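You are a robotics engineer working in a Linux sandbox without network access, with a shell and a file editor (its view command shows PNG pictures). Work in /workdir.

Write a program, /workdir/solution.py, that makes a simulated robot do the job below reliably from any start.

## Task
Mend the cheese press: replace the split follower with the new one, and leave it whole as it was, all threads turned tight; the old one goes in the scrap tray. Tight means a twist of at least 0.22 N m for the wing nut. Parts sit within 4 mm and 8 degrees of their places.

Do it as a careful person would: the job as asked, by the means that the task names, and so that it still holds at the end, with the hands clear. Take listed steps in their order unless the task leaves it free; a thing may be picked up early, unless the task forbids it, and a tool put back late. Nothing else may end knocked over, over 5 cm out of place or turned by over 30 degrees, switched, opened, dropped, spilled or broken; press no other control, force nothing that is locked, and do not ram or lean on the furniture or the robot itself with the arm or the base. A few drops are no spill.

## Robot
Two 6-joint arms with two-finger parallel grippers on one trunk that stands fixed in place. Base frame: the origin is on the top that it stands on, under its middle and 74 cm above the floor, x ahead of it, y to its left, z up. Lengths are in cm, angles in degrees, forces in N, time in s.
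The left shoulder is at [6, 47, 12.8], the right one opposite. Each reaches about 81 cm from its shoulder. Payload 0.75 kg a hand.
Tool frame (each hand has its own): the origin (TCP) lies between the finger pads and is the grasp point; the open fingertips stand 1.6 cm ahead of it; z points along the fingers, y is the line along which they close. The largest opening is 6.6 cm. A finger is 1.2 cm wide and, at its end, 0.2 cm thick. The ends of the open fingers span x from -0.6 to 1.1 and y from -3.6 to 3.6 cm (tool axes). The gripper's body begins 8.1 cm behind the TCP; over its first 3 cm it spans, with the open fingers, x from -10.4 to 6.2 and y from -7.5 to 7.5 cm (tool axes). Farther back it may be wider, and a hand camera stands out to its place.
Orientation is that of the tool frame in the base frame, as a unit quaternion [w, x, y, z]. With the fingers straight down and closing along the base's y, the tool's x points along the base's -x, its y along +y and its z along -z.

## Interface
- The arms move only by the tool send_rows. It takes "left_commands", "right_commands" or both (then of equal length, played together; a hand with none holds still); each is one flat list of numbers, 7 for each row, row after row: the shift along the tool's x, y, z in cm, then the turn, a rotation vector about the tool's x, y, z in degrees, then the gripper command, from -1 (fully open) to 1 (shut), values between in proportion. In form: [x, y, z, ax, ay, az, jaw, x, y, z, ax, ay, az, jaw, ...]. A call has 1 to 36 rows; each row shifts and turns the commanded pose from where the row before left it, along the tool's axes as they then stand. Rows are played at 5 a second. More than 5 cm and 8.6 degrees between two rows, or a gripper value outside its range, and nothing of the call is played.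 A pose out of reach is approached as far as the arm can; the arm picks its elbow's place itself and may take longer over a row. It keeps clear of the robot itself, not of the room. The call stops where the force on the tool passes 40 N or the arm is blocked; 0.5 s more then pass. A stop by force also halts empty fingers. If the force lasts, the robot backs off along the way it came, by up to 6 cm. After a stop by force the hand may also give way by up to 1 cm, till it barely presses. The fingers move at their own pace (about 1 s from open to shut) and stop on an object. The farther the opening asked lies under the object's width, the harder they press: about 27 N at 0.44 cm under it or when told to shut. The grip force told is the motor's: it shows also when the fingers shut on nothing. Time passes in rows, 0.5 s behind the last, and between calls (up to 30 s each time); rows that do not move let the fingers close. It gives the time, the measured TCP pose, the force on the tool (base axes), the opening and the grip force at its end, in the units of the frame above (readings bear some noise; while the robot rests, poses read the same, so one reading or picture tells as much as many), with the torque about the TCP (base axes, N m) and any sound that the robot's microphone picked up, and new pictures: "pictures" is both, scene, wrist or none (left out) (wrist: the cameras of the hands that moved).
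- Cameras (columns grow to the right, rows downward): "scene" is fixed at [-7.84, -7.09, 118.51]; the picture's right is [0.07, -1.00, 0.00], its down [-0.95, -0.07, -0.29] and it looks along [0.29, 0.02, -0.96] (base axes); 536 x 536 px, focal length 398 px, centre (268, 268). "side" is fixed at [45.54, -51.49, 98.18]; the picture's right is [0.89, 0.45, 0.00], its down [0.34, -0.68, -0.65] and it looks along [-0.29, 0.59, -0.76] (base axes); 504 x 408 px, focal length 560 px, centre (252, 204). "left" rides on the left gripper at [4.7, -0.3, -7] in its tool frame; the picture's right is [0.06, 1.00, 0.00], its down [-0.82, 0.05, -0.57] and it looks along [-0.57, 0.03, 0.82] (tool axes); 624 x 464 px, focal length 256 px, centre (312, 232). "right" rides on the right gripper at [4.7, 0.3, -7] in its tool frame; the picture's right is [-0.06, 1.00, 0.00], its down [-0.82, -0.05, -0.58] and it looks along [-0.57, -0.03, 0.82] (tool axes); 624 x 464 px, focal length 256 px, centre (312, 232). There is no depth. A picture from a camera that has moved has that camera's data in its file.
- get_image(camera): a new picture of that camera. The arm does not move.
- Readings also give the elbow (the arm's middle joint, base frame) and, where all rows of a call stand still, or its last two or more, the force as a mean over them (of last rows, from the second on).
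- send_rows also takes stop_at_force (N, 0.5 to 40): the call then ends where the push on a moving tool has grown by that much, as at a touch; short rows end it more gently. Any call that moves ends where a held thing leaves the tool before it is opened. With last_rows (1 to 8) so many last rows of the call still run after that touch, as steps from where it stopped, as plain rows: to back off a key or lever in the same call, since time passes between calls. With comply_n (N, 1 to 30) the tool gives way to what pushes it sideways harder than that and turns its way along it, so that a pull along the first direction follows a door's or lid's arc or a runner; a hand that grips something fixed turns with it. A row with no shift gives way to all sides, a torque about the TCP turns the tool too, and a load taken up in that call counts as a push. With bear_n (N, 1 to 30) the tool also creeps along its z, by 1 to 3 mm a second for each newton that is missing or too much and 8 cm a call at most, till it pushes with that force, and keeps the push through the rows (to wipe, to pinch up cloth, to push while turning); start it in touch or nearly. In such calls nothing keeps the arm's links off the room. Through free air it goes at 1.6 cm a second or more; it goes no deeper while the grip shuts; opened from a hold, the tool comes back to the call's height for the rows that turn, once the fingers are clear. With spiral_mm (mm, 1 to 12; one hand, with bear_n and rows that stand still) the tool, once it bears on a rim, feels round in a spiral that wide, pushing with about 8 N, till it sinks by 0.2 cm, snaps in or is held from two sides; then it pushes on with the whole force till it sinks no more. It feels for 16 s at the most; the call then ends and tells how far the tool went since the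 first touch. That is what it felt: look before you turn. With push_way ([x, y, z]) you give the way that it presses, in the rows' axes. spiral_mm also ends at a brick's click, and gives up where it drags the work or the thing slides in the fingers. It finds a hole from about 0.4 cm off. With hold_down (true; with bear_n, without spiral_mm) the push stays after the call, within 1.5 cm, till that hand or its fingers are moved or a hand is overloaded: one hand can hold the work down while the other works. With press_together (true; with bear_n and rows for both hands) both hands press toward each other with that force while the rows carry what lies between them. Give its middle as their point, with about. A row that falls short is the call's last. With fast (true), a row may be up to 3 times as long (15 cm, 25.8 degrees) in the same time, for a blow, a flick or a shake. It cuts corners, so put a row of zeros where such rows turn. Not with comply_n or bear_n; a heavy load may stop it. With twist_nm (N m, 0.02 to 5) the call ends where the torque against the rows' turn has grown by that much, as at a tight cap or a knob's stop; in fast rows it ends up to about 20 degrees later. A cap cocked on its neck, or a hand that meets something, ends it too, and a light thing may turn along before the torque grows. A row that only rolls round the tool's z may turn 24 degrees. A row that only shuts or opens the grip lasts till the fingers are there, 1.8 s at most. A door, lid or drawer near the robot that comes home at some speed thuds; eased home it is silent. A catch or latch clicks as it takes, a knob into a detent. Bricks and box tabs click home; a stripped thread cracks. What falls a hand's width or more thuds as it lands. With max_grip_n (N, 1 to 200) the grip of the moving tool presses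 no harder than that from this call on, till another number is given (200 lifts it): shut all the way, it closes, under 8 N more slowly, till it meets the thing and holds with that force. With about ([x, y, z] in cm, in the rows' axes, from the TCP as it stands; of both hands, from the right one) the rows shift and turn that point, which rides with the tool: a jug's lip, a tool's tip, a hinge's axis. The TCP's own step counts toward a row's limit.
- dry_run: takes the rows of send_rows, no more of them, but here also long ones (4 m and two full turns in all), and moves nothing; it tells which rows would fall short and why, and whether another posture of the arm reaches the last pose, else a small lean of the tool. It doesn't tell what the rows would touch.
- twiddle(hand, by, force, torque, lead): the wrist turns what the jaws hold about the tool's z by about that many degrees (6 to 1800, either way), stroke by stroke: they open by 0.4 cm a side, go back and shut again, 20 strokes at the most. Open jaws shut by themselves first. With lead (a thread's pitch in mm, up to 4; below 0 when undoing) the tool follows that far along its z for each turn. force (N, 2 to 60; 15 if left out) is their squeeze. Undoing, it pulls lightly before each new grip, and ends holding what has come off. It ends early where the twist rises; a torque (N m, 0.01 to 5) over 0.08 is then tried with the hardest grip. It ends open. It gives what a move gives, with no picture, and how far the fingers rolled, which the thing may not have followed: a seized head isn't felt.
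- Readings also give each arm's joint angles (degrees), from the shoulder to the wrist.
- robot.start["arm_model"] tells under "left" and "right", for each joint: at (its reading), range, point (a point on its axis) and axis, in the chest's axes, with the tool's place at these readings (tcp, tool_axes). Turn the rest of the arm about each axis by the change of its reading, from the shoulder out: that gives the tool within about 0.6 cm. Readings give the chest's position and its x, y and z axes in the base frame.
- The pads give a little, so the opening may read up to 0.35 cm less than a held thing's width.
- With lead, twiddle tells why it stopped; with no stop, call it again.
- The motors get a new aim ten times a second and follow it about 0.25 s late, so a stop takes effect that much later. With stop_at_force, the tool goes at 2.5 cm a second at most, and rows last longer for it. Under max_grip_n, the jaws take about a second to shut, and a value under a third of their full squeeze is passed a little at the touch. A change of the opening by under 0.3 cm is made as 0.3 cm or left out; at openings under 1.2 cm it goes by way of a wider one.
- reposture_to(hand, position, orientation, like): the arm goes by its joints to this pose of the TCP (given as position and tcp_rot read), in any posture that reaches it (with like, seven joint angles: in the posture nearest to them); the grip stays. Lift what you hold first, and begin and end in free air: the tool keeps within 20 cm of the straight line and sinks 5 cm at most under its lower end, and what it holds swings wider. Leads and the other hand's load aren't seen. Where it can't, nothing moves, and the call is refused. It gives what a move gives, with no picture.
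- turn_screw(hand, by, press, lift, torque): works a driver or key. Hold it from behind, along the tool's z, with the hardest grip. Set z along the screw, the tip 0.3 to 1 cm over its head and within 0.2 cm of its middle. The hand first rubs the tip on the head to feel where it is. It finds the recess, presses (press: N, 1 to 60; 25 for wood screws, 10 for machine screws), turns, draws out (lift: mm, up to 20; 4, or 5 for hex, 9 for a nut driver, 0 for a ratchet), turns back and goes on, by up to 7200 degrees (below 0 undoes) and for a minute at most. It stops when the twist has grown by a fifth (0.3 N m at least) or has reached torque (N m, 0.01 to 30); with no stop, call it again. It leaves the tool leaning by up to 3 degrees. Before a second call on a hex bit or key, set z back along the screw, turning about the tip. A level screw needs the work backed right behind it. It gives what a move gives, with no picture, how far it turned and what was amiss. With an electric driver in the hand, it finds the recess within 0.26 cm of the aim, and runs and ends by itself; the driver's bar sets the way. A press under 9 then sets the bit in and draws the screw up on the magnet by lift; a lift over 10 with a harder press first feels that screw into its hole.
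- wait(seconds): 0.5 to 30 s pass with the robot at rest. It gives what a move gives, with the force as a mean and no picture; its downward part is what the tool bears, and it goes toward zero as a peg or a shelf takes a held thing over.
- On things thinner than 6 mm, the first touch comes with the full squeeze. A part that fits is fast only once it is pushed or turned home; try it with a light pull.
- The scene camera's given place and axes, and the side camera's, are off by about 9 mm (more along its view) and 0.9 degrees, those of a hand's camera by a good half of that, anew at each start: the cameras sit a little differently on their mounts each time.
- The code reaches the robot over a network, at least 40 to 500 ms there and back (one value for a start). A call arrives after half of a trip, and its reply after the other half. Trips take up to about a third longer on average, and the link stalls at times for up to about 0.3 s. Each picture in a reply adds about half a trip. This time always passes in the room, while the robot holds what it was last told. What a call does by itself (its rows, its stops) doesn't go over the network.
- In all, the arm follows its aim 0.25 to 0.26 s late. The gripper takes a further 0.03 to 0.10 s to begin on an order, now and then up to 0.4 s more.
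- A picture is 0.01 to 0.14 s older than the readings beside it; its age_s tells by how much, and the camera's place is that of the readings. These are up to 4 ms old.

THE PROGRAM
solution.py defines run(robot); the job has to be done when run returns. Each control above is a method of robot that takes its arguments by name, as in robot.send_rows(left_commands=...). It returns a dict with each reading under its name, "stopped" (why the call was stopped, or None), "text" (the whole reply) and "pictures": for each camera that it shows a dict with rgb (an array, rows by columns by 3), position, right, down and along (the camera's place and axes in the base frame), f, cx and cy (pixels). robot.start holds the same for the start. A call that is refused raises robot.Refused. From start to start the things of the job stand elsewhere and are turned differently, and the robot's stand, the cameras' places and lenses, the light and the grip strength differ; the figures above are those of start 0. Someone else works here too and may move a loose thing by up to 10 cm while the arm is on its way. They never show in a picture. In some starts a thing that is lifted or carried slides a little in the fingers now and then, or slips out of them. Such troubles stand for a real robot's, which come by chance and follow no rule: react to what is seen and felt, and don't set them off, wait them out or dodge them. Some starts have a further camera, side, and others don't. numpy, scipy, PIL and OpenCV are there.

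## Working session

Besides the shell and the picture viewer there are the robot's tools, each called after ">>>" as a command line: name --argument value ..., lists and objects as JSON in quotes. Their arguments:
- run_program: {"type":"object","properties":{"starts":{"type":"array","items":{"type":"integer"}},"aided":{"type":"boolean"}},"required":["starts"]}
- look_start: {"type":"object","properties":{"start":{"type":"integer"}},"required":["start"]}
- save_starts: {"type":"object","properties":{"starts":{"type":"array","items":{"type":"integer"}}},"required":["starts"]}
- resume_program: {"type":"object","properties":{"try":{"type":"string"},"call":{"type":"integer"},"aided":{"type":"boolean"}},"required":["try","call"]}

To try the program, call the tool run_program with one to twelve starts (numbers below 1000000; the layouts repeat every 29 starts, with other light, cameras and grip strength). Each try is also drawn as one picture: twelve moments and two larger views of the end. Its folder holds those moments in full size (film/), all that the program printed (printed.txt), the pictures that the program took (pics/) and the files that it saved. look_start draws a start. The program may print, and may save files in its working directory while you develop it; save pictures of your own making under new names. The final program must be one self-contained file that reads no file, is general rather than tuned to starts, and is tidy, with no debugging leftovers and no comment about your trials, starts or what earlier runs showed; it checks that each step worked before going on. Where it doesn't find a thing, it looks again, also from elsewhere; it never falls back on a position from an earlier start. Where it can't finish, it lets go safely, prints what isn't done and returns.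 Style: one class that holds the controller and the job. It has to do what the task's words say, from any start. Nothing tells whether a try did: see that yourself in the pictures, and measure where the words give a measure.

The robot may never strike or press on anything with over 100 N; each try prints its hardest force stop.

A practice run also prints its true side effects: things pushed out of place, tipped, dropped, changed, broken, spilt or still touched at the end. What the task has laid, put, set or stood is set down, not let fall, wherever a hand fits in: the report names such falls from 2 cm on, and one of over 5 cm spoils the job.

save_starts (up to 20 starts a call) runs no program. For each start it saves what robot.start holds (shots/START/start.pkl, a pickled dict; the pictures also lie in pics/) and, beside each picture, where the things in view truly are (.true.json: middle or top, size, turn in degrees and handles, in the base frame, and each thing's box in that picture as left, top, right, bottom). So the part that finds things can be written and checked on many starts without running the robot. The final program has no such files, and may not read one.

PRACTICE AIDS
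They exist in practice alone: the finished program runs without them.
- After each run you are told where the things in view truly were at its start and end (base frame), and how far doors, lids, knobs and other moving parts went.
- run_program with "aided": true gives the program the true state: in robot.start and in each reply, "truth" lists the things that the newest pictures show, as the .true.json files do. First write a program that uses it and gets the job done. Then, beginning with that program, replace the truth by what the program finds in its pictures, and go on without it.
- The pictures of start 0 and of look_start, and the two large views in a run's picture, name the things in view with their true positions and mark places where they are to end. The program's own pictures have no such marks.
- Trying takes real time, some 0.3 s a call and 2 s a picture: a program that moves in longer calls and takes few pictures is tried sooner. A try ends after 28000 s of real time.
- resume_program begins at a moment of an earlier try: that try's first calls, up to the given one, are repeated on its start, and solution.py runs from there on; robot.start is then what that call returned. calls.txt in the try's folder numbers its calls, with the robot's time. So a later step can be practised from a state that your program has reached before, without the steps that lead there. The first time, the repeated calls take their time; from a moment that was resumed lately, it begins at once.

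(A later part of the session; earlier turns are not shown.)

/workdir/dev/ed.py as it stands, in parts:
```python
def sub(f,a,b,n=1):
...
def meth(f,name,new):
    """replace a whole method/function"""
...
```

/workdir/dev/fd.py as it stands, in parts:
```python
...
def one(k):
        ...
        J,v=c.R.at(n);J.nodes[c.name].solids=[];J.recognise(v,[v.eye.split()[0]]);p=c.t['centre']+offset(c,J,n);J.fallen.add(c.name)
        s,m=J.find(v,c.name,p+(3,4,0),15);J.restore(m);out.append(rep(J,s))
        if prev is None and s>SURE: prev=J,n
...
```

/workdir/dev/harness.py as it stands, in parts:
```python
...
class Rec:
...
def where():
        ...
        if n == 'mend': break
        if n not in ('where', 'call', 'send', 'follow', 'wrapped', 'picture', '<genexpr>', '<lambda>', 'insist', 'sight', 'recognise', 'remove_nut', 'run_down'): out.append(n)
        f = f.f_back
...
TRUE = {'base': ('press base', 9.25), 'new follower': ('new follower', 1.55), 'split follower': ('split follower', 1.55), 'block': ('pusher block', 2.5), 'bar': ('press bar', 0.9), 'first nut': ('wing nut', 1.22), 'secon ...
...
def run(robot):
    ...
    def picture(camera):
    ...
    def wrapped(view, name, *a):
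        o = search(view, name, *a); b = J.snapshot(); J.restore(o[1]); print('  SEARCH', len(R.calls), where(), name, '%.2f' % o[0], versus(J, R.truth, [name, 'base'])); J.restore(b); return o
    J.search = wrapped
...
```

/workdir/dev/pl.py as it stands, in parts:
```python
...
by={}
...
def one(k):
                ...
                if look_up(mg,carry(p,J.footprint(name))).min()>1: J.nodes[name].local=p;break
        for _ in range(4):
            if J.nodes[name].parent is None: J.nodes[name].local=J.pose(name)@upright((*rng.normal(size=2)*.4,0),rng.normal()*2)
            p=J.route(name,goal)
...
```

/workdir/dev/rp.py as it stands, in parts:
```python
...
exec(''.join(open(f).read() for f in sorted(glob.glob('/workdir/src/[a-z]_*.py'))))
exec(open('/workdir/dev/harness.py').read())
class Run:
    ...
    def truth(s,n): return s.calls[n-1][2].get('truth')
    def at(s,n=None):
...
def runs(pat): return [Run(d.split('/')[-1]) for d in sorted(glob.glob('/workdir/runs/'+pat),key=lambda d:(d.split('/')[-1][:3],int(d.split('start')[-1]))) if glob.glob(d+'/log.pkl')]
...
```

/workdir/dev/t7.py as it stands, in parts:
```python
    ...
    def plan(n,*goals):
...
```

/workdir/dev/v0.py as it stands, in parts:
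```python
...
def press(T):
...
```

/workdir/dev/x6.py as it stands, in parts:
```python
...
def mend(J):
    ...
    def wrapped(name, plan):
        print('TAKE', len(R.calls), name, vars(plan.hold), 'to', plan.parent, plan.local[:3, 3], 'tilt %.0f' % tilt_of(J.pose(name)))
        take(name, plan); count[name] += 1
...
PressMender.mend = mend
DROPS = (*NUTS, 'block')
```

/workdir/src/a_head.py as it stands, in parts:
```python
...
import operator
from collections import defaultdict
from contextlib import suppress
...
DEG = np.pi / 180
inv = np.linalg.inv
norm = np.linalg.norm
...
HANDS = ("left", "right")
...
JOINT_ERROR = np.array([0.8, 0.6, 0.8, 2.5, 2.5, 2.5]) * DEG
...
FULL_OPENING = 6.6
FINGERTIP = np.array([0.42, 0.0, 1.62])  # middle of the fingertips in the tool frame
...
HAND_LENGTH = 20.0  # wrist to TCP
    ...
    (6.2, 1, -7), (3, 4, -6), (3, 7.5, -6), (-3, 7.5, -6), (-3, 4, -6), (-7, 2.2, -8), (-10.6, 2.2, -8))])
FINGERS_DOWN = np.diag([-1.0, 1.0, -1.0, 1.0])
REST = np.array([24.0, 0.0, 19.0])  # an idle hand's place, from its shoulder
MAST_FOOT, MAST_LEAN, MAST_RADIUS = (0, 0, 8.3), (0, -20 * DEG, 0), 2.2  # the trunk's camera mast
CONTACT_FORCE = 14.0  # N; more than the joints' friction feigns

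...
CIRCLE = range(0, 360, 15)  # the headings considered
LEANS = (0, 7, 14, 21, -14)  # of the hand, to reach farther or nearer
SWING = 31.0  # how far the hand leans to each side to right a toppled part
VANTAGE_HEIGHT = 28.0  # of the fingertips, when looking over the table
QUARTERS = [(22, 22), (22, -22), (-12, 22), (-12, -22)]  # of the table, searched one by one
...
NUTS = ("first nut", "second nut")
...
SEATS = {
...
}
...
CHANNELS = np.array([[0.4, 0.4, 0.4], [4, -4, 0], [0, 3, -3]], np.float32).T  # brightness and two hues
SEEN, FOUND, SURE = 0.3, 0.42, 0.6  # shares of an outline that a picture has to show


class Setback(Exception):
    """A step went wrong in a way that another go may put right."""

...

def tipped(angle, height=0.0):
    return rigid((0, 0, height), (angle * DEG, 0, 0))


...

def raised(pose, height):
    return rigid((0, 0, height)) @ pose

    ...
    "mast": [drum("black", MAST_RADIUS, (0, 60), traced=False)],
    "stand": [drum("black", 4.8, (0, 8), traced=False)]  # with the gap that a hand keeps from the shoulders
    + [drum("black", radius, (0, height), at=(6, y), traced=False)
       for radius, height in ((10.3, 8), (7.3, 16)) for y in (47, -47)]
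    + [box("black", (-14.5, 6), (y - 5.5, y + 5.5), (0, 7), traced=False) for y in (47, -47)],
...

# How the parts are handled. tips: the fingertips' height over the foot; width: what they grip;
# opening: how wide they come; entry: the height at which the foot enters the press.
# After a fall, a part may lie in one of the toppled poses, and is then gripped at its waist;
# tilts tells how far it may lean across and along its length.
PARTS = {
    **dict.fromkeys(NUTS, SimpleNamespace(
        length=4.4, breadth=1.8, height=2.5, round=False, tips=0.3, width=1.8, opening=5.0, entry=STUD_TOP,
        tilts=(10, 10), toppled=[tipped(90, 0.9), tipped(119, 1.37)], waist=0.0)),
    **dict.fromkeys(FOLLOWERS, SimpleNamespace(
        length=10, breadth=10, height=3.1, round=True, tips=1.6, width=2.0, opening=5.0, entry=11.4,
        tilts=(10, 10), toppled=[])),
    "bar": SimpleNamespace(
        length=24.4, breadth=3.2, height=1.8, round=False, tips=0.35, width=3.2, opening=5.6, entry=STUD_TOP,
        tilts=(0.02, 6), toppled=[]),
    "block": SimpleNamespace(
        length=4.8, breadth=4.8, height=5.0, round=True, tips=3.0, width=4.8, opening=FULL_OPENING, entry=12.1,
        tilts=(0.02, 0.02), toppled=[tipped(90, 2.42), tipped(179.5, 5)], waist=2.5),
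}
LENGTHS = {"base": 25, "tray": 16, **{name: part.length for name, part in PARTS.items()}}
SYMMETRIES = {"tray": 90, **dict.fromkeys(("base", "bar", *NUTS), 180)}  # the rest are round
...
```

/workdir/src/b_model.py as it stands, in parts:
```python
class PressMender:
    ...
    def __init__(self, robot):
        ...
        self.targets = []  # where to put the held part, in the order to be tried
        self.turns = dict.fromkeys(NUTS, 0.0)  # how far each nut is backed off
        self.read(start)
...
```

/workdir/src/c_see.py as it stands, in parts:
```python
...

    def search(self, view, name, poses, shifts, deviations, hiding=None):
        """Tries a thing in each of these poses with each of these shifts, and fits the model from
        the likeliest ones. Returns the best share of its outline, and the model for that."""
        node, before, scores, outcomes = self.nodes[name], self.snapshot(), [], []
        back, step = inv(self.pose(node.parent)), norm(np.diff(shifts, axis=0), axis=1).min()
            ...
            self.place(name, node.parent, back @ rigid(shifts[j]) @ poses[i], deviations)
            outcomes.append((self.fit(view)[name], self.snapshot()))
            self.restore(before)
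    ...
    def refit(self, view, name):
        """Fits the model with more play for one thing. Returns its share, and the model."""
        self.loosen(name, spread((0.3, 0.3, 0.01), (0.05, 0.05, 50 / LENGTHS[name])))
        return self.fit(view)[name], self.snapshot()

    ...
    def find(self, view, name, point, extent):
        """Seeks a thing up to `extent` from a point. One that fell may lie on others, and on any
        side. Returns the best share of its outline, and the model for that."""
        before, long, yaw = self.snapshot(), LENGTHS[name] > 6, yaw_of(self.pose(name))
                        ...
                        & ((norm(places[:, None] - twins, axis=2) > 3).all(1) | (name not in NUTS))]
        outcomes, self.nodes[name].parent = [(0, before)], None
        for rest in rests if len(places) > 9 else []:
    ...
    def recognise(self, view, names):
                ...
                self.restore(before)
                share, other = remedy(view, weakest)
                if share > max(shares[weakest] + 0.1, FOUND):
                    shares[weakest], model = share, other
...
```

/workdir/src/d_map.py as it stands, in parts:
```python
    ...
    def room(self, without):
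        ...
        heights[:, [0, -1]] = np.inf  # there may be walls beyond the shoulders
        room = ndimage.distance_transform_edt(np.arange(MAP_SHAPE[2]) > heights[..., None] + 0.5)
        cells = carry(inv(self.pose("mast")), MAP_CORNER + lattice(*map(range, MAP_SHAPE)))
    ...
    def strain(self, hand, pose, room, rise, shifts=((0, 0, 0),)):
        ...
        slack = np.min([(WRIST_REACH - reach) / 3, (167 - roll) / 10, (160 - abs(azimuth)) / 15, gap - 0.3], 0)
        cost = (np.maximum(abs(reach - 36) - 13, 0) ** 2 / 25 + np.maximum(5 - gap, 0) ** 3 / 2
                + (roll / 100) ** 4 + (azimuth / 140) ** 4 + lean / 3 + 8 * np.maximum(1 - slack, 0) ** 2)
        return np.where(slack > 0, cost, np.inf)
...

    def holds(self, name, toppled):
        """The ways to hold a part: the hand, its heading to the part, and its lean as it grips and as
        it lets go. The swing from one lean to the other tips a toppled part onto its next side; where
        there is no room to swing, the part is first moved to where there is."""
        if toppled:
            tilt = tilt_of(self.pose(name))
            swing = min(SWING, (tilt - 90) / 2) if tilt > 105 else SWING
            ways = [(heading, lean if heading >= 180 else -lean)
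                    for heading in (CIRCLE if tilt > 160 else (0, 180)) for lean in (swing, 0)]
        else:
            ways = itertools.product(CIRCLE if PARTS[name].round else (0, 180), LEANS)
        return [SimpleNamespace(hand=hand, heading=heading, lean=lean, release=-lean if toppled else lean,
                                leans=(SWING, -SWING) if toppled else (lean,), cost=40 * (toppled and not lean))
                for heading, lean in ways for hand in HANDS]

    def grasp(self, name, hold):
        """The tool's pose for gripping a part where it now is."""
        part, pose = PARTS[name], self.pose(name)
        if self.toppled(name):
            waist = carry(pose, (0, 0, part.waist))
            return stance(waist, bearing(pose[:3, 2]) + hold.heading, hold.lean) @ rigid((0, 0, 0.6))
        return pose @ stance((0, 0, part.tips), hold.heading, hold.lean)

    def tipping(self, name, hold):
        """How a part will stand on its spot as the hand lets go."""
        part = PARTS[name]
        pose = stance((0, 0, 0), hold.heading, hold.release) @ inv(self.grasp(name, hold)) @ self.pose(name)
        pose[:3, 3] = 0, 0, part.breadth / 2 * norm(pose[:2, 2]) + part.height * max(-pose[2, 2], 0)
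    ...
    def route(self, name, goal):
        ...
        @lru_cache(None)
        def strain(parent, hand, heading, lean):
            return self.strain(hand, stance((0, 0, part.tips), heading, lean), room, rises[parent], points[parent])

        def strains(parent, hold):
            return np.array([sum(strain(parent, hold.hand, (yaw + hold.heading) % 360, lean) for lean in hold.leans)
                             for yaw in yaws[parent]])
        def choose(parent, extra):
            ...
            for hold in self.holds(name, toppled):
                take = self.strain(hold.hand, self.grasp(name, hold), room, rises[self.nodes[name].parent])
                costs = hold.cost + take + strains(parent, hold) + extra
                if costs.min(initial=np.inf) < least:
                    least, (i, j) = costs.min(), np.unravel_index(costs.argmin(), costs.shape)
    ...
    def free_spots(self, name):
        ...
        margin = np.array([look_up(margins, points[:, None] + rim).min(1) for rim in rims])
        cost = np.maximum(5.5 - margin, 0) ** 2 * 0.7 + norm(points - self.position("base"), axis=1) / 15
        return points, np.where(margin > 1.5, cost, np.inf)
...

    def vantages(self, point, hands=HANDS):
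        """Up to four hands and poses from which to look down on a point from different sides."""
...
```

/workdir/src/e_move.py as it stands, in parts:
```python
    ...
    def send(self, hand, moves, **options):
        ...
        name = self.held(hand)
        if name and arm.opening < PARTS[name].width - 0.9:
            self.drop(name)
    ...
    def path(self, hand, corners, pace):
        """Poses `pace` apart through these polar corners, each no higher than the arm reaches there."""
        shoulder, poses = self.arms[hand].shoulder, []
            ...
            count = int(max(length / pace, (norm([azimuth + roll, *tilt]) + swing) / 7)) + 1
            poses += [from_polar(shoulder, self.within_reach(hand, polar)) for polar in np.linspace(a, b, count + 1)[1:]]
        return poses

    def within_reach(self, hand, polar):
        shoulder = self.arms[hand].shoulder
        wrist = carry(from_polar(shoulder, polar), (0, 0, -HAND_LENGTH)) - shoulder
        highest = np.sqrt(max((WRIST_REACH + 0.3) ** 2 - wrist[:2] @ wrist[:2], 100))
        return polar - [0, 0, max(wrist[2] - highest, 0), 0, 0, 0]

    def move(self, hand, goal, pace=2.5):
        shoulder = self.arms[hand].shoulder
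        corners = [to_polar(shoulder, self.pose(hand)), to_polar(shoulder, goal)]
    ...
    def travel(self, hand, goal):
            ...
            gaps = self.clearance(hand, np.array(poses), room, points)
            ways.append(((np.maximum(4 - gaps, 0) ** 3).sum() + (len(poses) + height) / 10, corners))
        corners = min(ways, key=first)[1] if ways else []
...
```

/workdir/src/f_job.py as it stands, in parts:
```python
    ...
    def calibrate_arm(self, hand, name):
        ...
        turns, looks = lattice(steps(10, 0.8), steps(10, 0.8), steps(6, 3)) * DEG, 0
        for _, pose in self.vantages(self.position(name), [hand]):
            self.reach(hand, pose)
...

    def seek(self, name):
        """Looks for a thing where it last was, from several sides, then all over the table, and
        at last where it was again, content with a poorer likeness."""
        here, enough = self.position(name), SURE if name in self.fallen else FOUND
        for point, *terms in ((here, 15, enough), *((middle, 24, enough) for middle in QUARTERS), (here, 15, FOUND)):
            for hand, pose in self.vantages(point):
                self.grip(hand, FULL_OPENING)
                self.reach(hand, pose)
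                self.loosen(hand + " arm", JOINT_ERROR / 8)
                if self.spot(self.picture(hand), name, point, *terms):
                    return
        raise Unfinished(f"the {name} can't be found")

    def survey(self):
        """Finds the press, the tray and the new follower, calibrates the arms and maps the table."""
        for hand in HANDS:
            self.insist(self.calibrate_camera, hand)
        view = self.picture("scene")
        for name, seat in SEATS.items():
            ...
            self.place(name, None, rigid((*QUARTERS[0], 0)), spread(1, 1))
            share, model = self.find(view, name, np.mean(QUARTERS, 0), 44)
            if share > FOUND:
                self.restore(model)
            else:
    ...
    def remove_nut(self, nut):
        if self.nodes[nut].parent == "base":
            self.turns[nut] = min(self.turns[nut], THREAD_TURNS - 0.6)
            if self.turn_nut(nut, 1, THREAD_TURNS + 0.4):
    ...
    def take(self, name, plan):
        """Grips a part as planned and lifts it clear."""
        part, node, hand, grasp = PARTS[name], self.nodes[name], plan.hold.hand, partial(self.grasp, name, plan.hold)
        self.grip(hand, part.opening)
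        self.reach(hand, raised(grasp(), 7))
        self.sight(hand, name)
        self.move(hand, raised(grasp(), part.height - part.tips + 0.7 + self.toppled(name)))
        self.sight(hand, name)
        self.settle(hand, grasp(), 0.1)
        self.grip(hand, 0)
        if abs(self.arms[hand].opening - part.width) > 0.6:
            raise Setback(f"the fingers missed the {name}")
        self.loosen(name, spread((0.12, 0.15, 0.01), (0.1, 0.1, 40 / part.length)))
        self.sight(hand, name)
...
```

View /tmp/a.png

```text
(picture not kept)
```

```bash
cd /workdir/dev; cat > bm4.py <<'EOF'
"""find() on parked parts, by camera distance: hit rate, true share, best false share"""
from rp import *
import multiprocessing as mp,os
cv2.setNumThreads(1)
def E(k,d): return float(os.environ.get(k,d))
exec(os.environ.get('X',''))
Rs=runs('013*')+runs('015*')+runs('016*')+runs('017*');rng=np.random.default_rng(0);C=[]
BINS=((12,20),(20,30),(30,45))
for name in sys.argv[1:]:
    cs=defaultdict(list)
    for ri,R in enumerate(Rs):
        J=PressMender(SimpleNamespace(start=R.start));got=set()
        for s in rng.permutation(len(R.snaps)):
            s=R.snaps[s]
            if s[1] not in HANDS or s[0] not in R.after: continue
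            J.restore(R.after[s[0]])
            if J.nodes[name].parent or not J.nodes[name].solids or J.arms[s[1]].opening<4.3 or J.held(s[1]): continue
            c=carry(J.pose(name),(0,0,TRUE[name][1]))
            if not any(t['name']==TRUE[name][0] and norm(t['centre']-c)<1.3 and not t['tilt'] for t in R.truth(s[0]-1) or []): continue
            p=carry(inv(J.pose(s[1]+' eye')),J.position(name));d=norm(p)
            if p[2]<0 or abs(p[0]/p[2])>.9 or not -.65<p[1]/p[2]<(-.25 if abs(p[0]/p[2])>.12 else .5): continue
            for b in BINS:
                if b[0]<=d<b[1] and b not in got: got.add(b);cs[b].append((name,b,ri,s[0]))
    for b in BINS: C+=cs[b][:int(E('N',24))]
def one(c):
    name,b,ri,n=c;R=Rs[ri];J,v=R.at(n);J.restore(R.after[n])
    for k in SOLIDS:
        if J.nodes[k].solids: J.nodes[k].solids=SOLIDS[k]
    p=J.position(name);before=J.snapshot();t=J.fit(v)[name];J.restore(before)
    if E('F',0): J.fallen.add(name)
    o=J.find(v,name,p+(3.13,4.21,0),15);J.restore(o[1]);d=norm(J.position(name)-p)+(tilt_of(J.pose(name))>20);J.restore(before)
    H=J.heights(name);H[(norm(MAP_POINTS-p,axis=1)<(9 if name=='bar' else 5)).reshape(H.shape)]=30;J.heights=lambda n:H
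    f=J.find(v,name,p+(3.13,4.21,0),15);J.restore(f[1])
    return t,o[0],d,f[0]*(norm(J.position(name)-p)>1.5)
with mp.Pool(2) as p: out=np.array(p.map(one,C))
for name in sys.argv[1:]:
    for b in BINS:
        k=[i for i,c in enumerate(C) if c[:2]==(name,b)];o=out[k]
        if len(o): print(name,b,'n',len(o),'hits',(o[:,2]<.8).sum(),'true',np.percentile(o[:,0],[0,10,50]),'false',np.percentile(o[:,3],[50,90,100]),'missed',[f'{Rs[C[i][2]].name}:{C[i][3]} {out[i,0]:.2f}/{out[i,1]:.2f} d{out[i,2]:.0f}' for i in k if out[i,2]>=.8][:int(E('L',3))])
EOF
export OMP_NUM_THREADS=1; time python3 bm4.py block bar 'first nut' 'new follower'
```

```text
block (12, 20) n 24 hits 23 true [0.44 0.49 0.68] false [0.23 0.41 0.52] missed ['015_start34:245 0.53/0.45 d20']
block (20, 30) n 2 hits 2 true [0.56 0.56 0.57] false [0.21 0.24 0.25] missed []
block (30, 45) n 3 hits 3 true [0.77 0.79 0.87] false [0.4  0.43 0.44] missed []
bar (12, 20) n 24 hits 24 true [0.49 0.6  0.75] false [0.2  0.26 0.28] missed []
bar (20, 30) n 6 hits 4 true [0.54 0.59 0.79] false [0.27 0.32 0.33] missed ['015_start39:270 0.86/0.84 d3', '017_start49:277 0.79/0.74 d2']
bar (30, 45) n 11 hits 8 true [0.44 0.47 0.69] false [0.28 0.54 0.55] missed ['015_start36:225 0.70/0.78 d6', '016_start53:238 0.44/0.97 d3', '016_start56:313 0.59/0.40 d19']
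first nut (12, 20) n 24 hits 24 true [0.7  0.72 0.8 ] false [0.11 0.22 0.27] missed []
first nut (20, 30) n 9 hits 9 true [0.69 0.71 0.8 ] false [0.18 0.41 0.43] missed []
first nut (30, 45) n 18 hits 18 true [0.54 0.62 0.81] false [0.28 0.38 0.81] missed []
new follower (12, 20) n 24 hits 24 true [0.85 0.95 1.  ] false [0.14 0.25 0.36] missed []
new follower (20, 30) n 4 hits 4 true [0.74 0.77 0.85] false [0.23 0.36 0.38] missed []
new follower (30, 45) n 24 hits 22 true [0.57 0.81 0.88] false [0.17 0.35 0.6 ] missed ['015_start35:19 0.84/0.80 d1', '016_start45:19 0.57/0.86 d1']
real	3m36.473s
user	6m34.318s
sys	0m3.786s
```

```bash
cd /workdir/dev; python3 tl.py 018_start53 104 128 'press base' 'wing nut' | cut -c1-190; python3 - <<'EOF'
from rp import *
R=Run('018_start31');print(R.calls[324][2]['text'][300:700])
R=Run('018_start35');print(R.calls[262][2]['text'][:900])
EOF
```

```text
105 trave/dropp l -15 [14.8 13.7 24.1] F [1 -5 1] T 0.01 w 6.6 | bas [14.7 24.0 9.3] 92 t0 | nut [15.1 14.0 19.0] -136 t0 | nut [14.4 34.0 18.2] 92 t0 
107 roll/dropp l 61 [14.9 13.7 24.1] F [0 -1 -2] T -0.03 w 6.6 | bas [14.7 24.0 9.3] 92 t0 | nut [15.1 14.0 19.0] -136 t0 | nut [14.4 34.0 18.2] 92 t0 
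109 move/dropp l 0 [14.8 13.8 20.9] F [-2 3 -4] T -0.01 w 6.6 | bas [14.7 24.0 9.3] 92 t0 | nut [15.1 14.0 19.0] -136 t0 | nut [14.4 34.0 18.2] 92 t0 
111 move/dropp l -1 [14.8 13.7 19.7] F [0 -2 1] T -0.03 w 6.6 | bas [14.7 24.0 9.3] 92 t0 | nut [15.1 14.0 19.0] -136 t0 | nut [14.4 34.0 18.2] 92 t0 
112 grip/dropp l 0 [14.8 13.7 19.7] F [-1 -1 2] T 0.0 w 1.68 | bas [14.7 24.0 9.3] 92 t0 | nut [15.1 14.0 19.0] -136 t0 | nut [14.4 34.0 18.2] 92 t0 
113 roll/dropp l -151 [14.7 13.7 19.7] F [1 -3 5] T 0.07 w 1.66 | bas [10.9 23.3 9.3] 114 t0 | nut [15.0 14.2 19.0] -129 t0 | nut [6.8 32.4 18.2] 114 t0 stopped in row 5 (left hand): the tor
114 roll/dropp l -106 [14.9 13.9 19.7] F [0 3 5] T -0.05 w 1.66 | bas [10.9 23.3 9.3] 114 t0 | nut [15.0 14.1 19.0] -23 t0 | nut [6.8 32.4 18.2] 114 t0 
115 roll/dropp l -9 [14.9 14. 19.7] F [0 4 2] T -0.04 w 1.66 | bas [10.9 23.3 9.3] 114 t0 | nut [15.0 14.1 19.0] -14 t0 | nut [6.8 32.4 18.2] 114 t0 
116 grip/dropp l 0 [14.8 13.8 19.8] F [-1 5 -3] T 0.01 w 6.6 | bas [10.9 23.3 9.3] 114 t0 | nut [15.0 14.2 19.0] -13 t0 | nut [6.8 32.4 18.2] 114 t0 
117 roll/dropp l 188 [14.8 13.7 19.8] F [-1 1 -1] T 0.03 w 6.6 | bas [10.9 23.3 9.3] 114 t0 | nut [15.0 14.2 19.0] -13 t0 | nut [6.8 32.4 18.2] 114 t0 
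118 grip/dropp l 0 [14.7 13.9 19.7] F [0 1 3] T 0.02 w 1.56 | bas [10.9 23.3 9.3] 114 t0 | nut [15.0 14.1 19.0] -10 t0 | nut [6.9 32.4 18.2] 114 t0 
119 roll/dropp l -180 [14.6 13.9 19.7] F [-2 2 4] T -0.06 w 1.56 | bas [10.9 23.3 9.3] 114 t0 | nut [15.0 14.1 19.0] 170 t0 | nut [6.9 32.4 18.2] 114 t0 
120 grip/dropp l 0 [14.8 13.7 19.8] F [0 1 1] T -0.01 w 6.6 | bas [10.9 23.3 9.3] 114 t0 | nut [15.0 14.1 19.0] 170 t0 | nut [6.9 32.4 18.2] 114 t0 
121 roll/dropp l 180 [14.8 13.7 19.8] F [1 -2 2] T -0.02 w 6.6 | bas [10.9 23.3 9.3] 114 t0 | nut [15.0 14.1 19.0] 170 t0 | nut [6.9 32.4 18.2] 114 t0 
122 move/dropp l 0 [14.8 13.9 19.6] F [0 0 0] T -0.01 w 6.6 | bas [10.9 23.3 9.3] 114 t0 | nut [15.0 14.1 19.0] 170 t0 | nut [6.9 32.4 18.2] 114 t0 
123 grip/dropp l 0 [14.8 13.9 19.6] F [-2 5 -1] T 0.01 w 1.56 | bas [10.9 23.3 9.3] 114 t0 | nut [15.0 14.2 19.0] 170 t0 | nut [6.9 32.4 18.2] 114 t0 
124 roll/dropp l -22 [14.8 13.9 19.6] F [0 3 0] T 0.02 w 1.56 | bas [10.9 23.3 9.3] 114 t0 | nut [15.0 14.1 19.0] -168 t0 | nut [6.9 32.4 18.2] 114 t0 
125 grip/dropp l 0 [14.8 13.9 19.6] F [-1 4 -3] T 0.03 w 6.56 | bas [10.9 23.3 9.3] 114 t0 | nut [15.0 14.1 19.0] -168 t0 | nut [6.9 32.4 18.2] 114 t0 
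126 move/dropp l -0 [14.8 13.9 23.4] F [1 -3 -1] T 0.0 w 6.56 | bas [10.9 23.3 9.3] 114 t0 | nut [15.0 14.1 19.0] -168 t0 | nut [6.9 32.4 18.2] 114 t0 
128 move/dropp l 0 [14.8 13.8 27.4] F [1 -3 1] T -0.02 w 6.56 | bas [10.9 23.3 9.3] 114 t0 | nut [15.0 14.1 19.0] -168 t0 | nut [6.9 32.4 18.2] 114 t0 
1.7]
left hand out of reach, approached as far as the arm can: row 1 (row 1: the arm would meet the robot's body; short by 1.2 cm and 0.0 degrees)
right_position: [29.84, -47.28, 31.59]
right_tcp_rot: [-0.004, 0.006, 1.0, -0.004]
right_wrist_force: [-0.5, 0.0, 0.6]
right_ft_torque: [-0.02, -0.01, 0.01]
right_gripper_width: 4.97
right_finger_force: 0.0
right_joint angles: [-0.3, -20.1, 0.0, 93.6, -
clock: 569.1
left_position: [-0.68, 22.7, 27.08]
left_tcp_rot: [-0.159, 0.611, 0.736, 0.243]
left_wrist_force: [-0.6, 1.1, -5.9]
left_ft_torque: [-0.37, -0.05, 0.04]
left_gripper_width: 6.61
left_finger_force: 0.0
left_joint angles: [102.6, 0.5, 0.0, 87.7, 4.2, 125.4, 24.6]
left_elbow: [4.61, 40.91, 42.69]
left hand out of reach, approached as far as the arm can: row 8 (row 8: joint 5 at its end (1 is at the shoulder); short by 2.4 cm and 1.0 degrees)
right_position: [29.74, -48.14, 31.08]
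right_tcp_rot: [-0.019, 0.036, 0.999, -0.022]
right_wrist_force: [0.4, 0.1, -0.6]
right_ft_torque: [0.01, 0.0, 0.02]
right_gripper_width: 6.61
right_finger_force: 0.0
right_joint angles: [-0.7, -19.5, 0.0, 94.1, -2.6, 107.6, 2.7]
right_elbow: [1.62, -46.91, 43.12]
left joints allow a turn about the tool's z of: [200.0, -150.0]
chest position: [-0.01, 0.0, 12.79]
chest axes: [[1.0, 0.0, 0.0], [0.0, 1.0,
```

```bash
cd /workdir/dev; cat > /tmp/e3.py <<'EOF'
from ed import *
# ---- head
sub('a_head.py','from collections import defaultdict','from collections import defaultdict, namedtuple')
sub('a_head.py','''LEANS = (0, 7, 14, 21, -14)  # of the hand, to reach farther or nearer
SWING = 31.0  # how far the hand leans to each side to right a toppled part
VANTAGE_HEIGHT = 28.0  # of the fingertips, when looking over the table''','''LEANS = (0, 7, 14, 21, 31, -14, -31)  # of the hand, to reach farther or to keep off something
SWING, BANK = 31, 38  # how far the hand leans to right a toppled block, and the bar
OVERVIEW, CLOSE_UP = 28, 13  # the fingertips' height when looking over the table, and at a part''')
sub('a_head.py','''FINGERS_DOWN = np.diag''','''FINGER_OUTLINE = np.array([(0.4, side * y, z) for side in (1, -1) for y, z in ((4, 0.4), (6, -3))])
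FINGERS_DOWN = np.diag''')
sub('a_head.py','''    "stand": [drum("black", 4.8, (0, 8), traced=False)]  # with the gap that a hand keeps from the shoulders
    + [drum("black", radius, (0, height), at=(6, y), traced=False)
       for radius, height in ((10.3, 8), (7.3, 16)) for y in (47, -47)]''','''    "stand": [drum("black", 4.8, (0, 8), traced=False)]
    + [drum("black", radius, (0, height), at=(6, y), traced=False)
       for radius, height in ((10.5, 1), (7.5, 8), (5, 17)) for y in (47, -47)]''')
sub('a_head.py','''CONTACT_FORCE = ''','''SHOULDER_RADIUS = 10.7  # a hand can't come nearer to the column under a shoulder
CONTACT_FORCE = ''')
sub('a_head.py','''that a picture has to show
''','''that a picture has to show

# A thing in a picture: the share of its outline that was found, its place, and the whole model for that.
Match = namedtuple("Match", "share point model")
''')
meth('a_head.py','stance','''
def stance(point, heading, lean=0.0, bank=0.0):
    """The tool's pose with the fingertips at a point, its camera looking along `heading`."""
    return upright(point, heading) @ rigid(turn=(bank * DEG, -lean * DEG, 0)) @ FINGERS_DOWN @ rigid(-FINGERTIP)
''')
sub('a_head.py','def tipped(angle, height=0.0):','def tipped(angle, height):')
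s=open('/workdir/src/a_head.py').read();a=s.index('# How the parts are handled.');b=s.index('LENGTHS = ')
open('/workdir/src/a_head.py','w').write(s[:a]+'''# How the parts are handled. tips: the fingertips' height over the foot; width: what they grip;
# opening: how wide they come; entry: the height at which the foot enters the press.
# After a fall, a part may lean across and along its length by its tilts, or lie in a toppled pose.
PARTS = {
    **dict.fromkeys(NUTS, SimpleNamespace(
        length=4.4, breadth=1.8, height=2.5, round=False, tips=0.3, width=1.8, opening=4.4,
        entry=STUD_TOP, tilts=(0.02, 0.02), toppled=[])),
    **dict.fromkeys(FOLLOWERS, SimpleNamespace(
        length=10, breadth=10, height=3.1, round=True, tips=1.6, width=2.0, opening=5.0,
        entry=11.4, tilts=(10, 10), toppled=[])),
    "bar": SimpleNamespace(
        length=24.4, breadth=3.2, height=1.8, round=False, tips=0.35, width=3.2, opening=5.6,
        entry=STUD_TOP, tilts=(0.02, 6), toppled=[tipped(90, 1.6)]),
    "block": SimpleNamespace(
        length=4.8, breadth=4.8, height=5.0, round=True, tips=3.0, width=4.8, opening=FULL_OPENING,
        entry=12.1, tilts=(0.02, 0.02), toppled=[tipped(90, 2.42), tipped(179.5, 5)]),
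}
'''+s[b:])
sub('b_model.py','''        self.turns = ''','''        self.misses = []  # grasps that have failed on the part to be taken
        self.turns = ''')
# ---- see
sub('c_see.py','''    def search(self, view''','''    def match(self, view, name):
        """Fits the model, and tells how well a thing shows: not at all, if its place stays unsure."""
        share, slot = self.fit(view)[name], self.nodes[name].slot
        return Match(share * (self.covariance[slot, slot].trace() < 25), self.position(name), self.snapshot())

    def search(self, view''')
sub('c_see.py','''the likeliest ones. Returns the best share of its outline, and the model for that."""''','''the likeliest ones. Returns the best match."""''')
sub('c_see.py','outcomes.append((self.fit(view)[name], self.snapshot()))','outcomes.append(self.match(view, name))')
sub('c_see.py','for _ in range(4):\n            i, j','for _ in range(6):\n            i, j')
sub('c_see.py','''one thing. Returns its share, and the model."""''','''one thing."""''')
sub('c_see.py','return self.fit(view)[name], self.snapshot()','return self.match(view, name)')
sub('c_see.py','''One that fell may lie on others, and on any
        side. Returns the best share of its outline, and the model for that."""''','''One that fell may lie on others, or toppled."""''')
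sub('c_see.py','[(0, before)], None','[Match(0, point, before)], None')
sub('c_see.py','''                share, other = remedy(view, weakest)
''','''                share, _, other = remedy(view, weakest)
''')
sub('c_see.py','outcomes','matches',0)
# ---- map
sub('d_map.py','''        room = ndimage.distance_transform_edt(np.arange''','''        for arm in self.arms.values():
            heights.flat[norm((MAP_POINTS - arm.shoulder)[:, :2], axis=1) < SHOULDER_RADIUS] = arm.shoulder[2]
        room = ndimage.distance_transform_edt(np.arange''')
sub('d_map.py','''        cost = (np.maximum(abs(reach - 36) - 13, 0) ** 2 / 25 + np.maximum(5 - gap, 0) ** 3 / 2
                + (roll / 100) ** 4 + (azimuth / 140) ** 4 + lean / 3 + 8 * np.maximum(1 - slack, 0) ** 2)''','''        finger_gap = look_up(room, carry(pose, FINGER_OUTLINE)[:, None] + shifts).min(0)
        cost = (shortfall(13, abs(reach - 36)) ** 2 / 25 + (roll / 100) ** 4 + (azimuth / 140) ** 4 + lean / 3
                + shortfall(gap, 5) ** 3 / 2 + 100 * shortfall(finger_gap, 1) + 8 * shortfall(slack, 1) ** 2)''')
sub('d_map.py','np.maximum(5.5 - margin, 0) ** 2 * 0.7','0.7 * shortfall(margin, 5.5) ** 2')
sub('e_move.py','np.maximum(4 - gaps, 0)','shortfall(gaps, 4)')
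sub('a_head.py','''def raised(pose''','''def shortfall(value, wanted):
    return np.maximum(wanted - value, 0)


def raised(pose''')
meth('d_map.py','holds','''
    def holds(self, name, toppled):
        """The ways to hold a part: the hand, its heading to the part, its lean as it grips, and the
        tilts that it needs room for where it lets go, the first being the one in which it does."""
        headings = CIRCLE if PARTS[name].round else (0, 180)
        if not toppled:
            ways = [(heading, lean, [(lean, 0)], 0) for heading in headings for lean in LEANS]
        elif name == "bar":  # let go aslant, it tips over
            ways = [(heading, 0, [(0, bank)], 0) for heading in (90, 270) for bank in (BANK, -BANK)]
        else:  # so does the block, which is first moved to where there is room for that, if need be
            inverted, swings = tilt_of(self.pose(name)) > 135, [(SWING, 0), (-SWING, 0)]
            leans = {heading: SWING if heading >= 180 else -SWING for heading in (CIRCLE if inverted else (0, 180))}
            ways = [(heading, lean, [(-lean, 0), (lean, 0)], 0) for heading, lean in leans.items()]
            ways += [(heading, lean, [(lean, 0), *swings], 40) for heading in range(0, 360, 90) for lean in LEANS]
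        return [Hold(hand, *way) for hand in HANDS for way in ways]
''')
sub('a_head.py','''Match = namedtuple("Match", "share point model")
''','''Match = namedtuple("Match", "share point model")
Hold = namedtuple("Hold", "hand heading lean tilts cost")
''')
meth('d_map.py','grasp','''
    def grasp(self, name, hold):
        """The tool's pose for gripping a part where it now is."""
        part, pose = PARTS[name], self.pose(name)
        if not self.toppled(name):
            return pose @ stance((0, 0, part.tips), hold.heading, hold.lean)
        middle, beyond = carry(pose, (0, 0, part.height / 2)), 0.6 if part.round else -0.2
        return stance(middle, bearing(pose[:3, 2]) + hold.heading, hold.lean) @ rigid((0, 0, beyond))
''')
sub('d_map.py','hold.heading, hold.release)','hold.heading, *hold.tilts[0])')
sub('d_map.py','''        def strain(parent, hand, heading, lean):
            return self.strain(hand, stance((0, 0, part.tips), heading, lean), room''','''        def strain(parent, hand, heading, tilt):
            return self.strain(hand, stance((0, 0, part.tips), heading, *tilt), room''')
sub('d_map.py','% 360, lean) for lean in hold.leans)','% 360, tilt) for tilt in hold.tilts)')
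sub('d_map.py','''                take = self.strain(hold.hand, self.grasp(name, hold), room, rises[self.nodes[name].parent])
                costs = hold.cost + take + strains(parent, hold) + extra
''','''                grasp = self.grasp(name, hold)
                take = self.strain(hold.hand, grasp, room, rises[self.nodes[name].parent])
                misses = sum(norm(turn_of(inv(miss) @ grasp)) < 25 * DEG for miss in self.misses)
                costs = hold.cost + take + 10 * misses + strains(parent, hold) + extra
''')
meth('d_map.py','vantages','''
    def vantages(self, point, lowest=OVERVIEW, hands=HANDS):
        """Up to four hands and poses from which to look down on a point from different sides."""
        room, options, chosen = self.room(None), [], {}
        for heading, distance, height in itertools.product(CIRCLE, (4, 11, 18, 25), range(lowest, OVERVIEW + 1, 5)):
            pose = upright((*point[:2], height), heading) @ stance((-distance, 0, 0), 0)
            cost = (distance + height) / 4 + shortfall(look_up(room, carry(pose, [FINGERTIP]))[0], 8) ** 2
            options += [(cost + self.strain(hand, pose, room, 0)[0], hand, heading, pose) for hand in hands]
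        for cost, hand, heading, pose in sorted(options, key=first):
            if np.isfinite(cost) and all(abs(wrap(heading - other)) > 40 for other in chosen):
                chosen[heading] = hand, pose
        return list(chosen.values())[:4]
''')
# ---- move
sub('e_move.py','arm.opening < PARTS[name].width - 0.9','arm.opening < min(PARTS[name].width, PARTS[name].height) - 0.9')
meth('e_move.py','within_reach','''
    def within_reach(self, hand, polar):
        """A polar pose, leaning no farther than the wrist bends and no higher than the arm reaches."""
        shoulder, polar = self.arms[hand].shoulder, np.r_[polar[:5], min(polar[5], 42 - polar[2])]
        wrist = carry(from_polar(shoulder, polar), (0, 0, -HAND_LENGTH)) - shoulder
        highest = np.sqrt(max((WRIST_REACH + 0.3) ** 2 - wrist[:2] @ wrist[:2], 100))
        return polar - [0, 0, shortfall(highest, wrist[2]), 0, 0, 0]
''')
sub('e_move.py','''"""Poses `pace` apart through these polar corners, each no higher than the arm reaches there."""''','''"""Poses `pace` apart through these polar corners."""''')
# ---- job
sub('f_job.py','self.vantages(self.position(name), [hand])','self.vantages(self.position(name), hands=[hand])')
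meth('f_job.py','spot','''
    def look_for(self, name, hand, pose, point, extent):
        """The best match for a lost thing as seen from a pose: where it was, or else near a point."""
        self.grip(hand, FULL_OPENING)
        self.reach(hand, pose)
        self.loosen(hand + " arm", JOINT_ERROR / 8)
        view = self.picture(hand)
        elsewhere = self.find(view, name, point, extent)
        if name in self.fallen and self.nodes[name].parent is None:
            return elsewhere
        nearby = self.search_nearby(view, name)
        return nearby if nearby.share > max(FOUND, elsewhere.share - 0.15) else elsewhere
''')
meth('f_job.py','seek','''
    def seek(self, name):
        """Looks for a thing round its last place, then all over the table. Checks each glimpse from close by."""
        if self.nodes[name].parent == "base":
            self.seek("base")
        here, close = self.position(name), CLOSE_UP if name in PARTS else OVERVIEW
        areas = [(here, 13, close), (here, 20, OVERVIEW), *((middle, 24, OVERVIEW) for middle in QUARTERS)]
        for point, extent, height in areas:
            for vantage in self.vantages(point, height):
                glimpse = self.look_for(name, *vantage, point, extent)
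                for closer in self.vantages(glimpse.point, close)[:2] if glimpse.share > SEEN else []:
                    match = self.look_for(name, *closer, glimpse.point, 5)
                    if match.share > FOUND and match.share + glimpse.share > SURE + SEEN:
                        self.restore(match.model)
                        self.lost.discard(name)
                        return
        raise Unfinished(f"the {name} can't be found")
''')
sub('f_job.py','''            share, model = self.find(view, name, np.mean(QUARTERS, 0), 44)
            if share > FOUND:
                self.restore(model)''','''            match = self.find(view, name, np.mean(QUARTERS, 0), 44)
            if match.share > FOUND:
                self.restore(match.model)''')
sub('f_job.py','''        if self.nodes[nut].parent == "base":
            self.turns''','''        if self.nodes[nut].parent == "base" and nut not in self.fallen:
            self.turns''')
sub('f_job.py','''part.height - part.tips + 0.7 + self.toppled(name)))
        self.sight(hand, name)
        self.settle(hand, grasp(), 0.1)
        self.grip(hand, 0)
        if abs(self.arms[hand].opening - part.width) > 0.6:
            raise Setback(f"the fingers missed the {name}")
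''','''part.height - part.tips + (2.2 if toppled else 0.7)))
        self.sight(hand, name)
        self.misses.append(grasp())
        self.settle(hand, grasp(), 0.1)
        self.grip(hand, 0)
        if abs(self.arms[hand].opening - (min(part.width, part.height) if toppled else part.width)) > 0.6:
            raise Setback(f"the fingers missed the {name}")
        self.misses.clear()
''')
sub('f_job.py','''        part, node, hand, grasp = PARTS[name], self.nodes[name], plan.hold.hand, partial(self.grasp, name, plan.hold)
''','''        part, node, hand = PARTS[name], self.nodes[name], plan.hold.hand
        grasp, toppled = partial(self.grasp, name, plan.hold), self.toppled(name)
''')
# ---- dev tools
sub('/workdir/dev/harness.py','J.restore(o[1]); print','J.restore(o.model); print')
sub('/workdir/dev/harness.py',"'remove_nut', 'run_down')","'remove_nut', 'run_down', 'match')")
sub('/workdir/dev/x6.py','vars(plan.hold)','tuple(plan.hold)[:3], plan.hold.tilts[0]')
sub('/workdir/dev/x6.py',"DROPS = (*NUTS, 'block')","DROPS = ('bar', 'block', *FOLLOWERS)")
sub('/workdir/dev/fd.py','s,m=J.find','s,_,m=J.find')
sub('/workdir/dev/bm4.py','J.restore(o[1])','J.restore(o[2])');sub('/workdir/dev/bm4.py','J.restore(f[1])','J.restore(f[2])')
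EOF
cp /tmp/e3.py q.py; python3 q.py; export OMP_NUM_THREADS=1; time python3 fd.py bar block; M=10 python3 pl.py 0 3 5 8 10 11 19 22 23 24
```

```text
29:214  bar    t  0 z15.2 | 0.37 d9.6 z-14.5 t 90 | 0.37 d9.9 z-14.5 t 90 | 0.46 d8.9 z-14.5 t 90
34:240  bar    t 90 z 0.0 | 0.88 d0.1 z+0.4 t 90 | 0.82 d0.0 z+0.2 t 90 | 0.98 d0.1 z+0.2 t 90 | CLOSE 0.83 d0.0 z+0.9 t 90
34:264  block  t180 z 3.0 | 0.82 d0.1 z-0.1 t179 | 0.45 d1.4 z-0.1 t  0 | 0.91 d0.2 z-0.1 t179 | CLOSE 0.76 d0.1 z-0.1 t180
35:238  bar    t  0 z 0.0 | 0.65 d0.1 z+0.1 t  1
35:255  bar    t180 z 0.0 | 0.60 d0.1 z+0.1 t  1 | 0.61 d0.0 z+0.2 t  1 | 0.75 d0.1 z+0.1 t  0 | CLOSE 0.44 d0.1 z+0.1 t  0
35:279  block  t  0 z10.2 | 0.91 d0.0 z+0.0 t  0 | 0.97 d0.0 z+0.0 t  0 | 0.90 d0.0 z+0.0 t  0 | CLOSE 0.86 d0.0 z+0.0 t  0
36:213  bar    t  0 z 0.0 | 0.54 d0.2 z+0.8 t  3
36:230  bar    t  0 z 0.0 | 0.46 d6.1 z+1.0 t 90
36:251  bar    t  0 z11.4 | 0.36 d6.8 z-10.7 t 90 | 0.35 d7.3 z-10.7 t 90 | 0.40 d9.1 z-10.5 t 90
37:207  bar    t 90 z 0.0 | 0.97 d0.3 z+0.3 t 90 | 0.88 d0.3 z+0.5 t 90 | 0.98 d0.2 z+0.2 t 90 | CLOSE 0.87 d0.4 z+0.1 t 90
37:230  block  t180 z 0.0 | 0.92 d0.3 z+0.0 t180 | 0.94 d0.2 z+0.0 t179 | 0.98 d0.2 z+0.0 t180 | CLOSE 0.92 d0.3 z+0.0 t180
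40:208  bar    t  0 z15.2 | 0.51 d9.9 z-14.5 t 90 | 0.37 d9.9 z-14.5 t 90 | 0.41 d9.9 z-14.5 t 90
43:225  bar    t  0 z 0.0 | 0.69 d0.2 z+0.2 t  0
43:242  bar    t  0 z 0.0 | 0.71 d0.2 z+0.1 t  0
43:260  bar    t  0 z 0.0 | 0.73 d0.2 z+0.1 t  0
43:280  block  t 90 z-0.8 | 0.69 d0.5 z+0.0 t 90 | 0.72 d0.3 z+0.0 t 90 | 0.73 d0.6 z+0.0 t 90
44:225  bar    t  0 z15.2 | 0.29 d9.9 z-14.5 t 90 | 0.53 d9.0 z-14.6 t 90 | 0.58 d9.9 z-14.5 t 90
45:220  bar    t  0 z 0.0 | 0.62 d0.2 z+0.2 t  1
45:237  bar    t  0 z 0.0 | 0.71 d0.2 z+0.3 t  1
45:269  block  t180 z 0.0 | 0.88 d0.7 z-0.0 t180 | 0.91 d0.6 z-0.0 t180 | 0.91 d0.5 z+0.0 t180 | CLOSE 0.94 d0.5 z-0.0 t180
49:210  bar    t  0 z 0.0 | 0.69 d0.1 z+0.3 t  2
49:227  bar    t  0 z 0.0 | 0.69 d0.2 z+0.3 t  2
49:245  bar    t  0 z 0.0 | 0.69 d0.1 z+0.3 t  2
49:264  block  t  0 z10.2 | 0.89 d0.0 z+0.0 t  0 | 0.96 d0.1 z+0.0 t  0 | 0.75 d0.0 z+0.0 t  0 | CLOSE 0.82 d0.1 z+0.0 t  0
53:231  bar    t  7 z28.6 | 0.57 d9.9 z-29.3 t 90 | 0.38 d9.9 z-30.0 t  0 | 0.32 d9.9 z-29.3 t 90
57:212  bar    t  7 z 0.0 | 0.68 d0.3 z-0.1 t  3 | 0.83 d0.1 z+0.1 t  5 | 0.70 d0.1 z-0.4 t  4 | CLOSE 0.70 d0.1 z+0.0 t  5
57:235  block  t 90 z-0.8 | 0.68 d0.1 z+0.0 t 90 | 0.61 d0.5 z+0.0 t 90 | 0.57 d1.1 z+0.1 t  0
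 0 l0 l52 fir:l1/0m6 sec:l3/0m5 bar:l0/0m5 blo:l0/0m6 spl:lL31,15/13 new:lL14,8/6 blo:l0/0 bar:l13/0 fir:lL-14,14/5 sec:lL-14,12/5 24s
 3 l0 l0 fir:l0/0m6 sec:l0/0m6 bar:l0/0m5 blo:l0/0m5 spl:lL31,16/24 new:lL21,11/10 blo:lL-14,29/5 bar:l0/0 fir:lL-31,68/11 sec:lL-14,5/5 25s
 5 r0 r0 fir:r2/0m6 sec:r0/0m15 bar:r0/0m6 blo:r0/0m6 spl:lL21,16/7 new:lL21,7/16 blo:r0/0 bar:r0/0 fir:r11/2 sec:r0/0 31s
 8 l0 l14 fir:l1/0m5 sec:l0/0m4 bar:l0/0m4 blo:l0/1m4 spl:lL31,15/13 new:l2/0 blo:l1/0 bar:lL-31,28/15 fir:l0/0 sec:lL14,19/5 24s
10 r-75 r0 fir:r3/0m9 sec:r0/0m6 bar:r7/0m6 blo:r2/0m6 spl:r2/0m4:lL31,23/12 new:l1/5m4:rL-31,35/18 blo:r2/2 bar:r0/7 fir:rL-14,5/6 sec:r0/0 43s
11 l0 l0 fir:l0/0m5 sec:l0/0m6 bar:l0/0m4 blo:l0/0m3 spl:lL31,14/23 new:lL7,6/2 blo:l4/0 bar:lL-14,6/5 fir:lL-31,16/11 sec:lL-31,28/11 24s
19 l0 l0 fir:l0/0m5 sec:l0/0m6 bar:l0/0m5 blo:l0/1m6 spl:lL31,16/17 new:l0/0 blo:l1/0 bar:l1/0 fir:l0/0 sec:l0/0 25s
22 l0 l52 fir:l0/0m6 sec:l3/0m3 bar:l0/0m3 blo:l0/3m6 spl:lL31,15/13 new:l0/0 blo:lL-14,15/5 bar:lL-31,37/14 fir:l0/0 sec:l1/0 24s
23 l0 l67 fir:l0/0m5 sec:l7/0m7 bar:l0/0m5 blo:l0/1m6 spl:lL31,17/13 new:l1/1 blo:lL-31,11/11 bar:l0/0 fir:l0/0 sec:l0/0 24s
24 l0 l0 fir:l0/0m6 sec:l0/0m6 bar:l0/0m4 blo:l0/0m6 spl:lL31,15/13 new:lL31,17/15 blo:l11/0 bar:lL7,8/2 fir:l2/0 sec:lL-14,16/5 27s
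real	2m14.672s
user	4m2.491s
sys	0m2.071s
```

```bash
cd /workdir/dev; cat > q.py <<'EOF'
from ed import *
meth('d_map.py','route','''
    def route(self, name, goal):
        """Chooses how to hold a part and where to put it, for its goal: the "press", the "tray" or
        the "table". Where no hold serves well all the way, that is a spot on the table to go on from."""
        part, room, toppled = PARTS[name], self.room(name), self.toppled(name)
        home, seat = ("tray", (0, 0, TRAY_FLOOR)) if goal == "tray" else ("base", self.seat(name))
        spots, crowding = self.free_spots(name)
        points = {home: carry(self.pose(home), [seat]), None: spots}
        yaws = {home: [yaw_of(self.pose(home))] if name == "bar" else CIRCLE, None: CIRCLE}
        rises = defaultdict(lambda: 6, base=part.entry + 1.5 - SEATS[name][2])

        @lru_cache(None)
        def strain(parent, hand, heading, tilt):
            return self.strain(hand, stance((0, 0, part.tips), heading, *tilt), room, rises[parent], points[parent])

        def strains(parent, hold):
            return np.array([sum(strain(parent, hold.hand, (yaw + hold.heading) % 360, tilt) for tilt in hold.tilts)
                             for yaw in yaws[parent]])

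        onward = np.min([strains(None, hold) + strains(home, hold).min() for hold in self.holds(name, False)], 0)
        extras = {None: 10 + crowding + onward, home: np.inf if toppled or goal == "table" else 0}
        plan, least = None, np.inf
        for hold in self.holds(name, toppled):
            grasp = self.grasp(name, hold)
            take = hold.cost + self.strain(hold.hand, grasp, room, rises[self.nodes[name].parent])
            take += 10 * sum(norm(turn_of(inv(miss) @ grasp)) < 25 * DEG for miss in self.misses)
            for parent, extra in extras.items():
                costs = take + strains(parent, hold) + extra
                if costs.min(initial=np.inf) < least:
                    least, (i, j) = costs.min(), np.unravel_index(costs.argmin(), costs.shape)
                    local = inv(self.pose(parent)) @ upright(points[parent][j], yaws[parent][i])
                    final = parent == home or goal == "table" and not toppled
                    plan = SimpleNamespace(hold=hold, parent=parent, local=local, final=final)
        if plan and plan.parent is None:
            self.spots[name] = plan.local
        return plan
''')
EOF
python3 q.py; export OMP_NUM_THREADS=1; time python3 pl.py
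```

```text
Still running in the background as job /tmp/bash_jobs.1000/ea12f5577bc1 (pid 10183).
```

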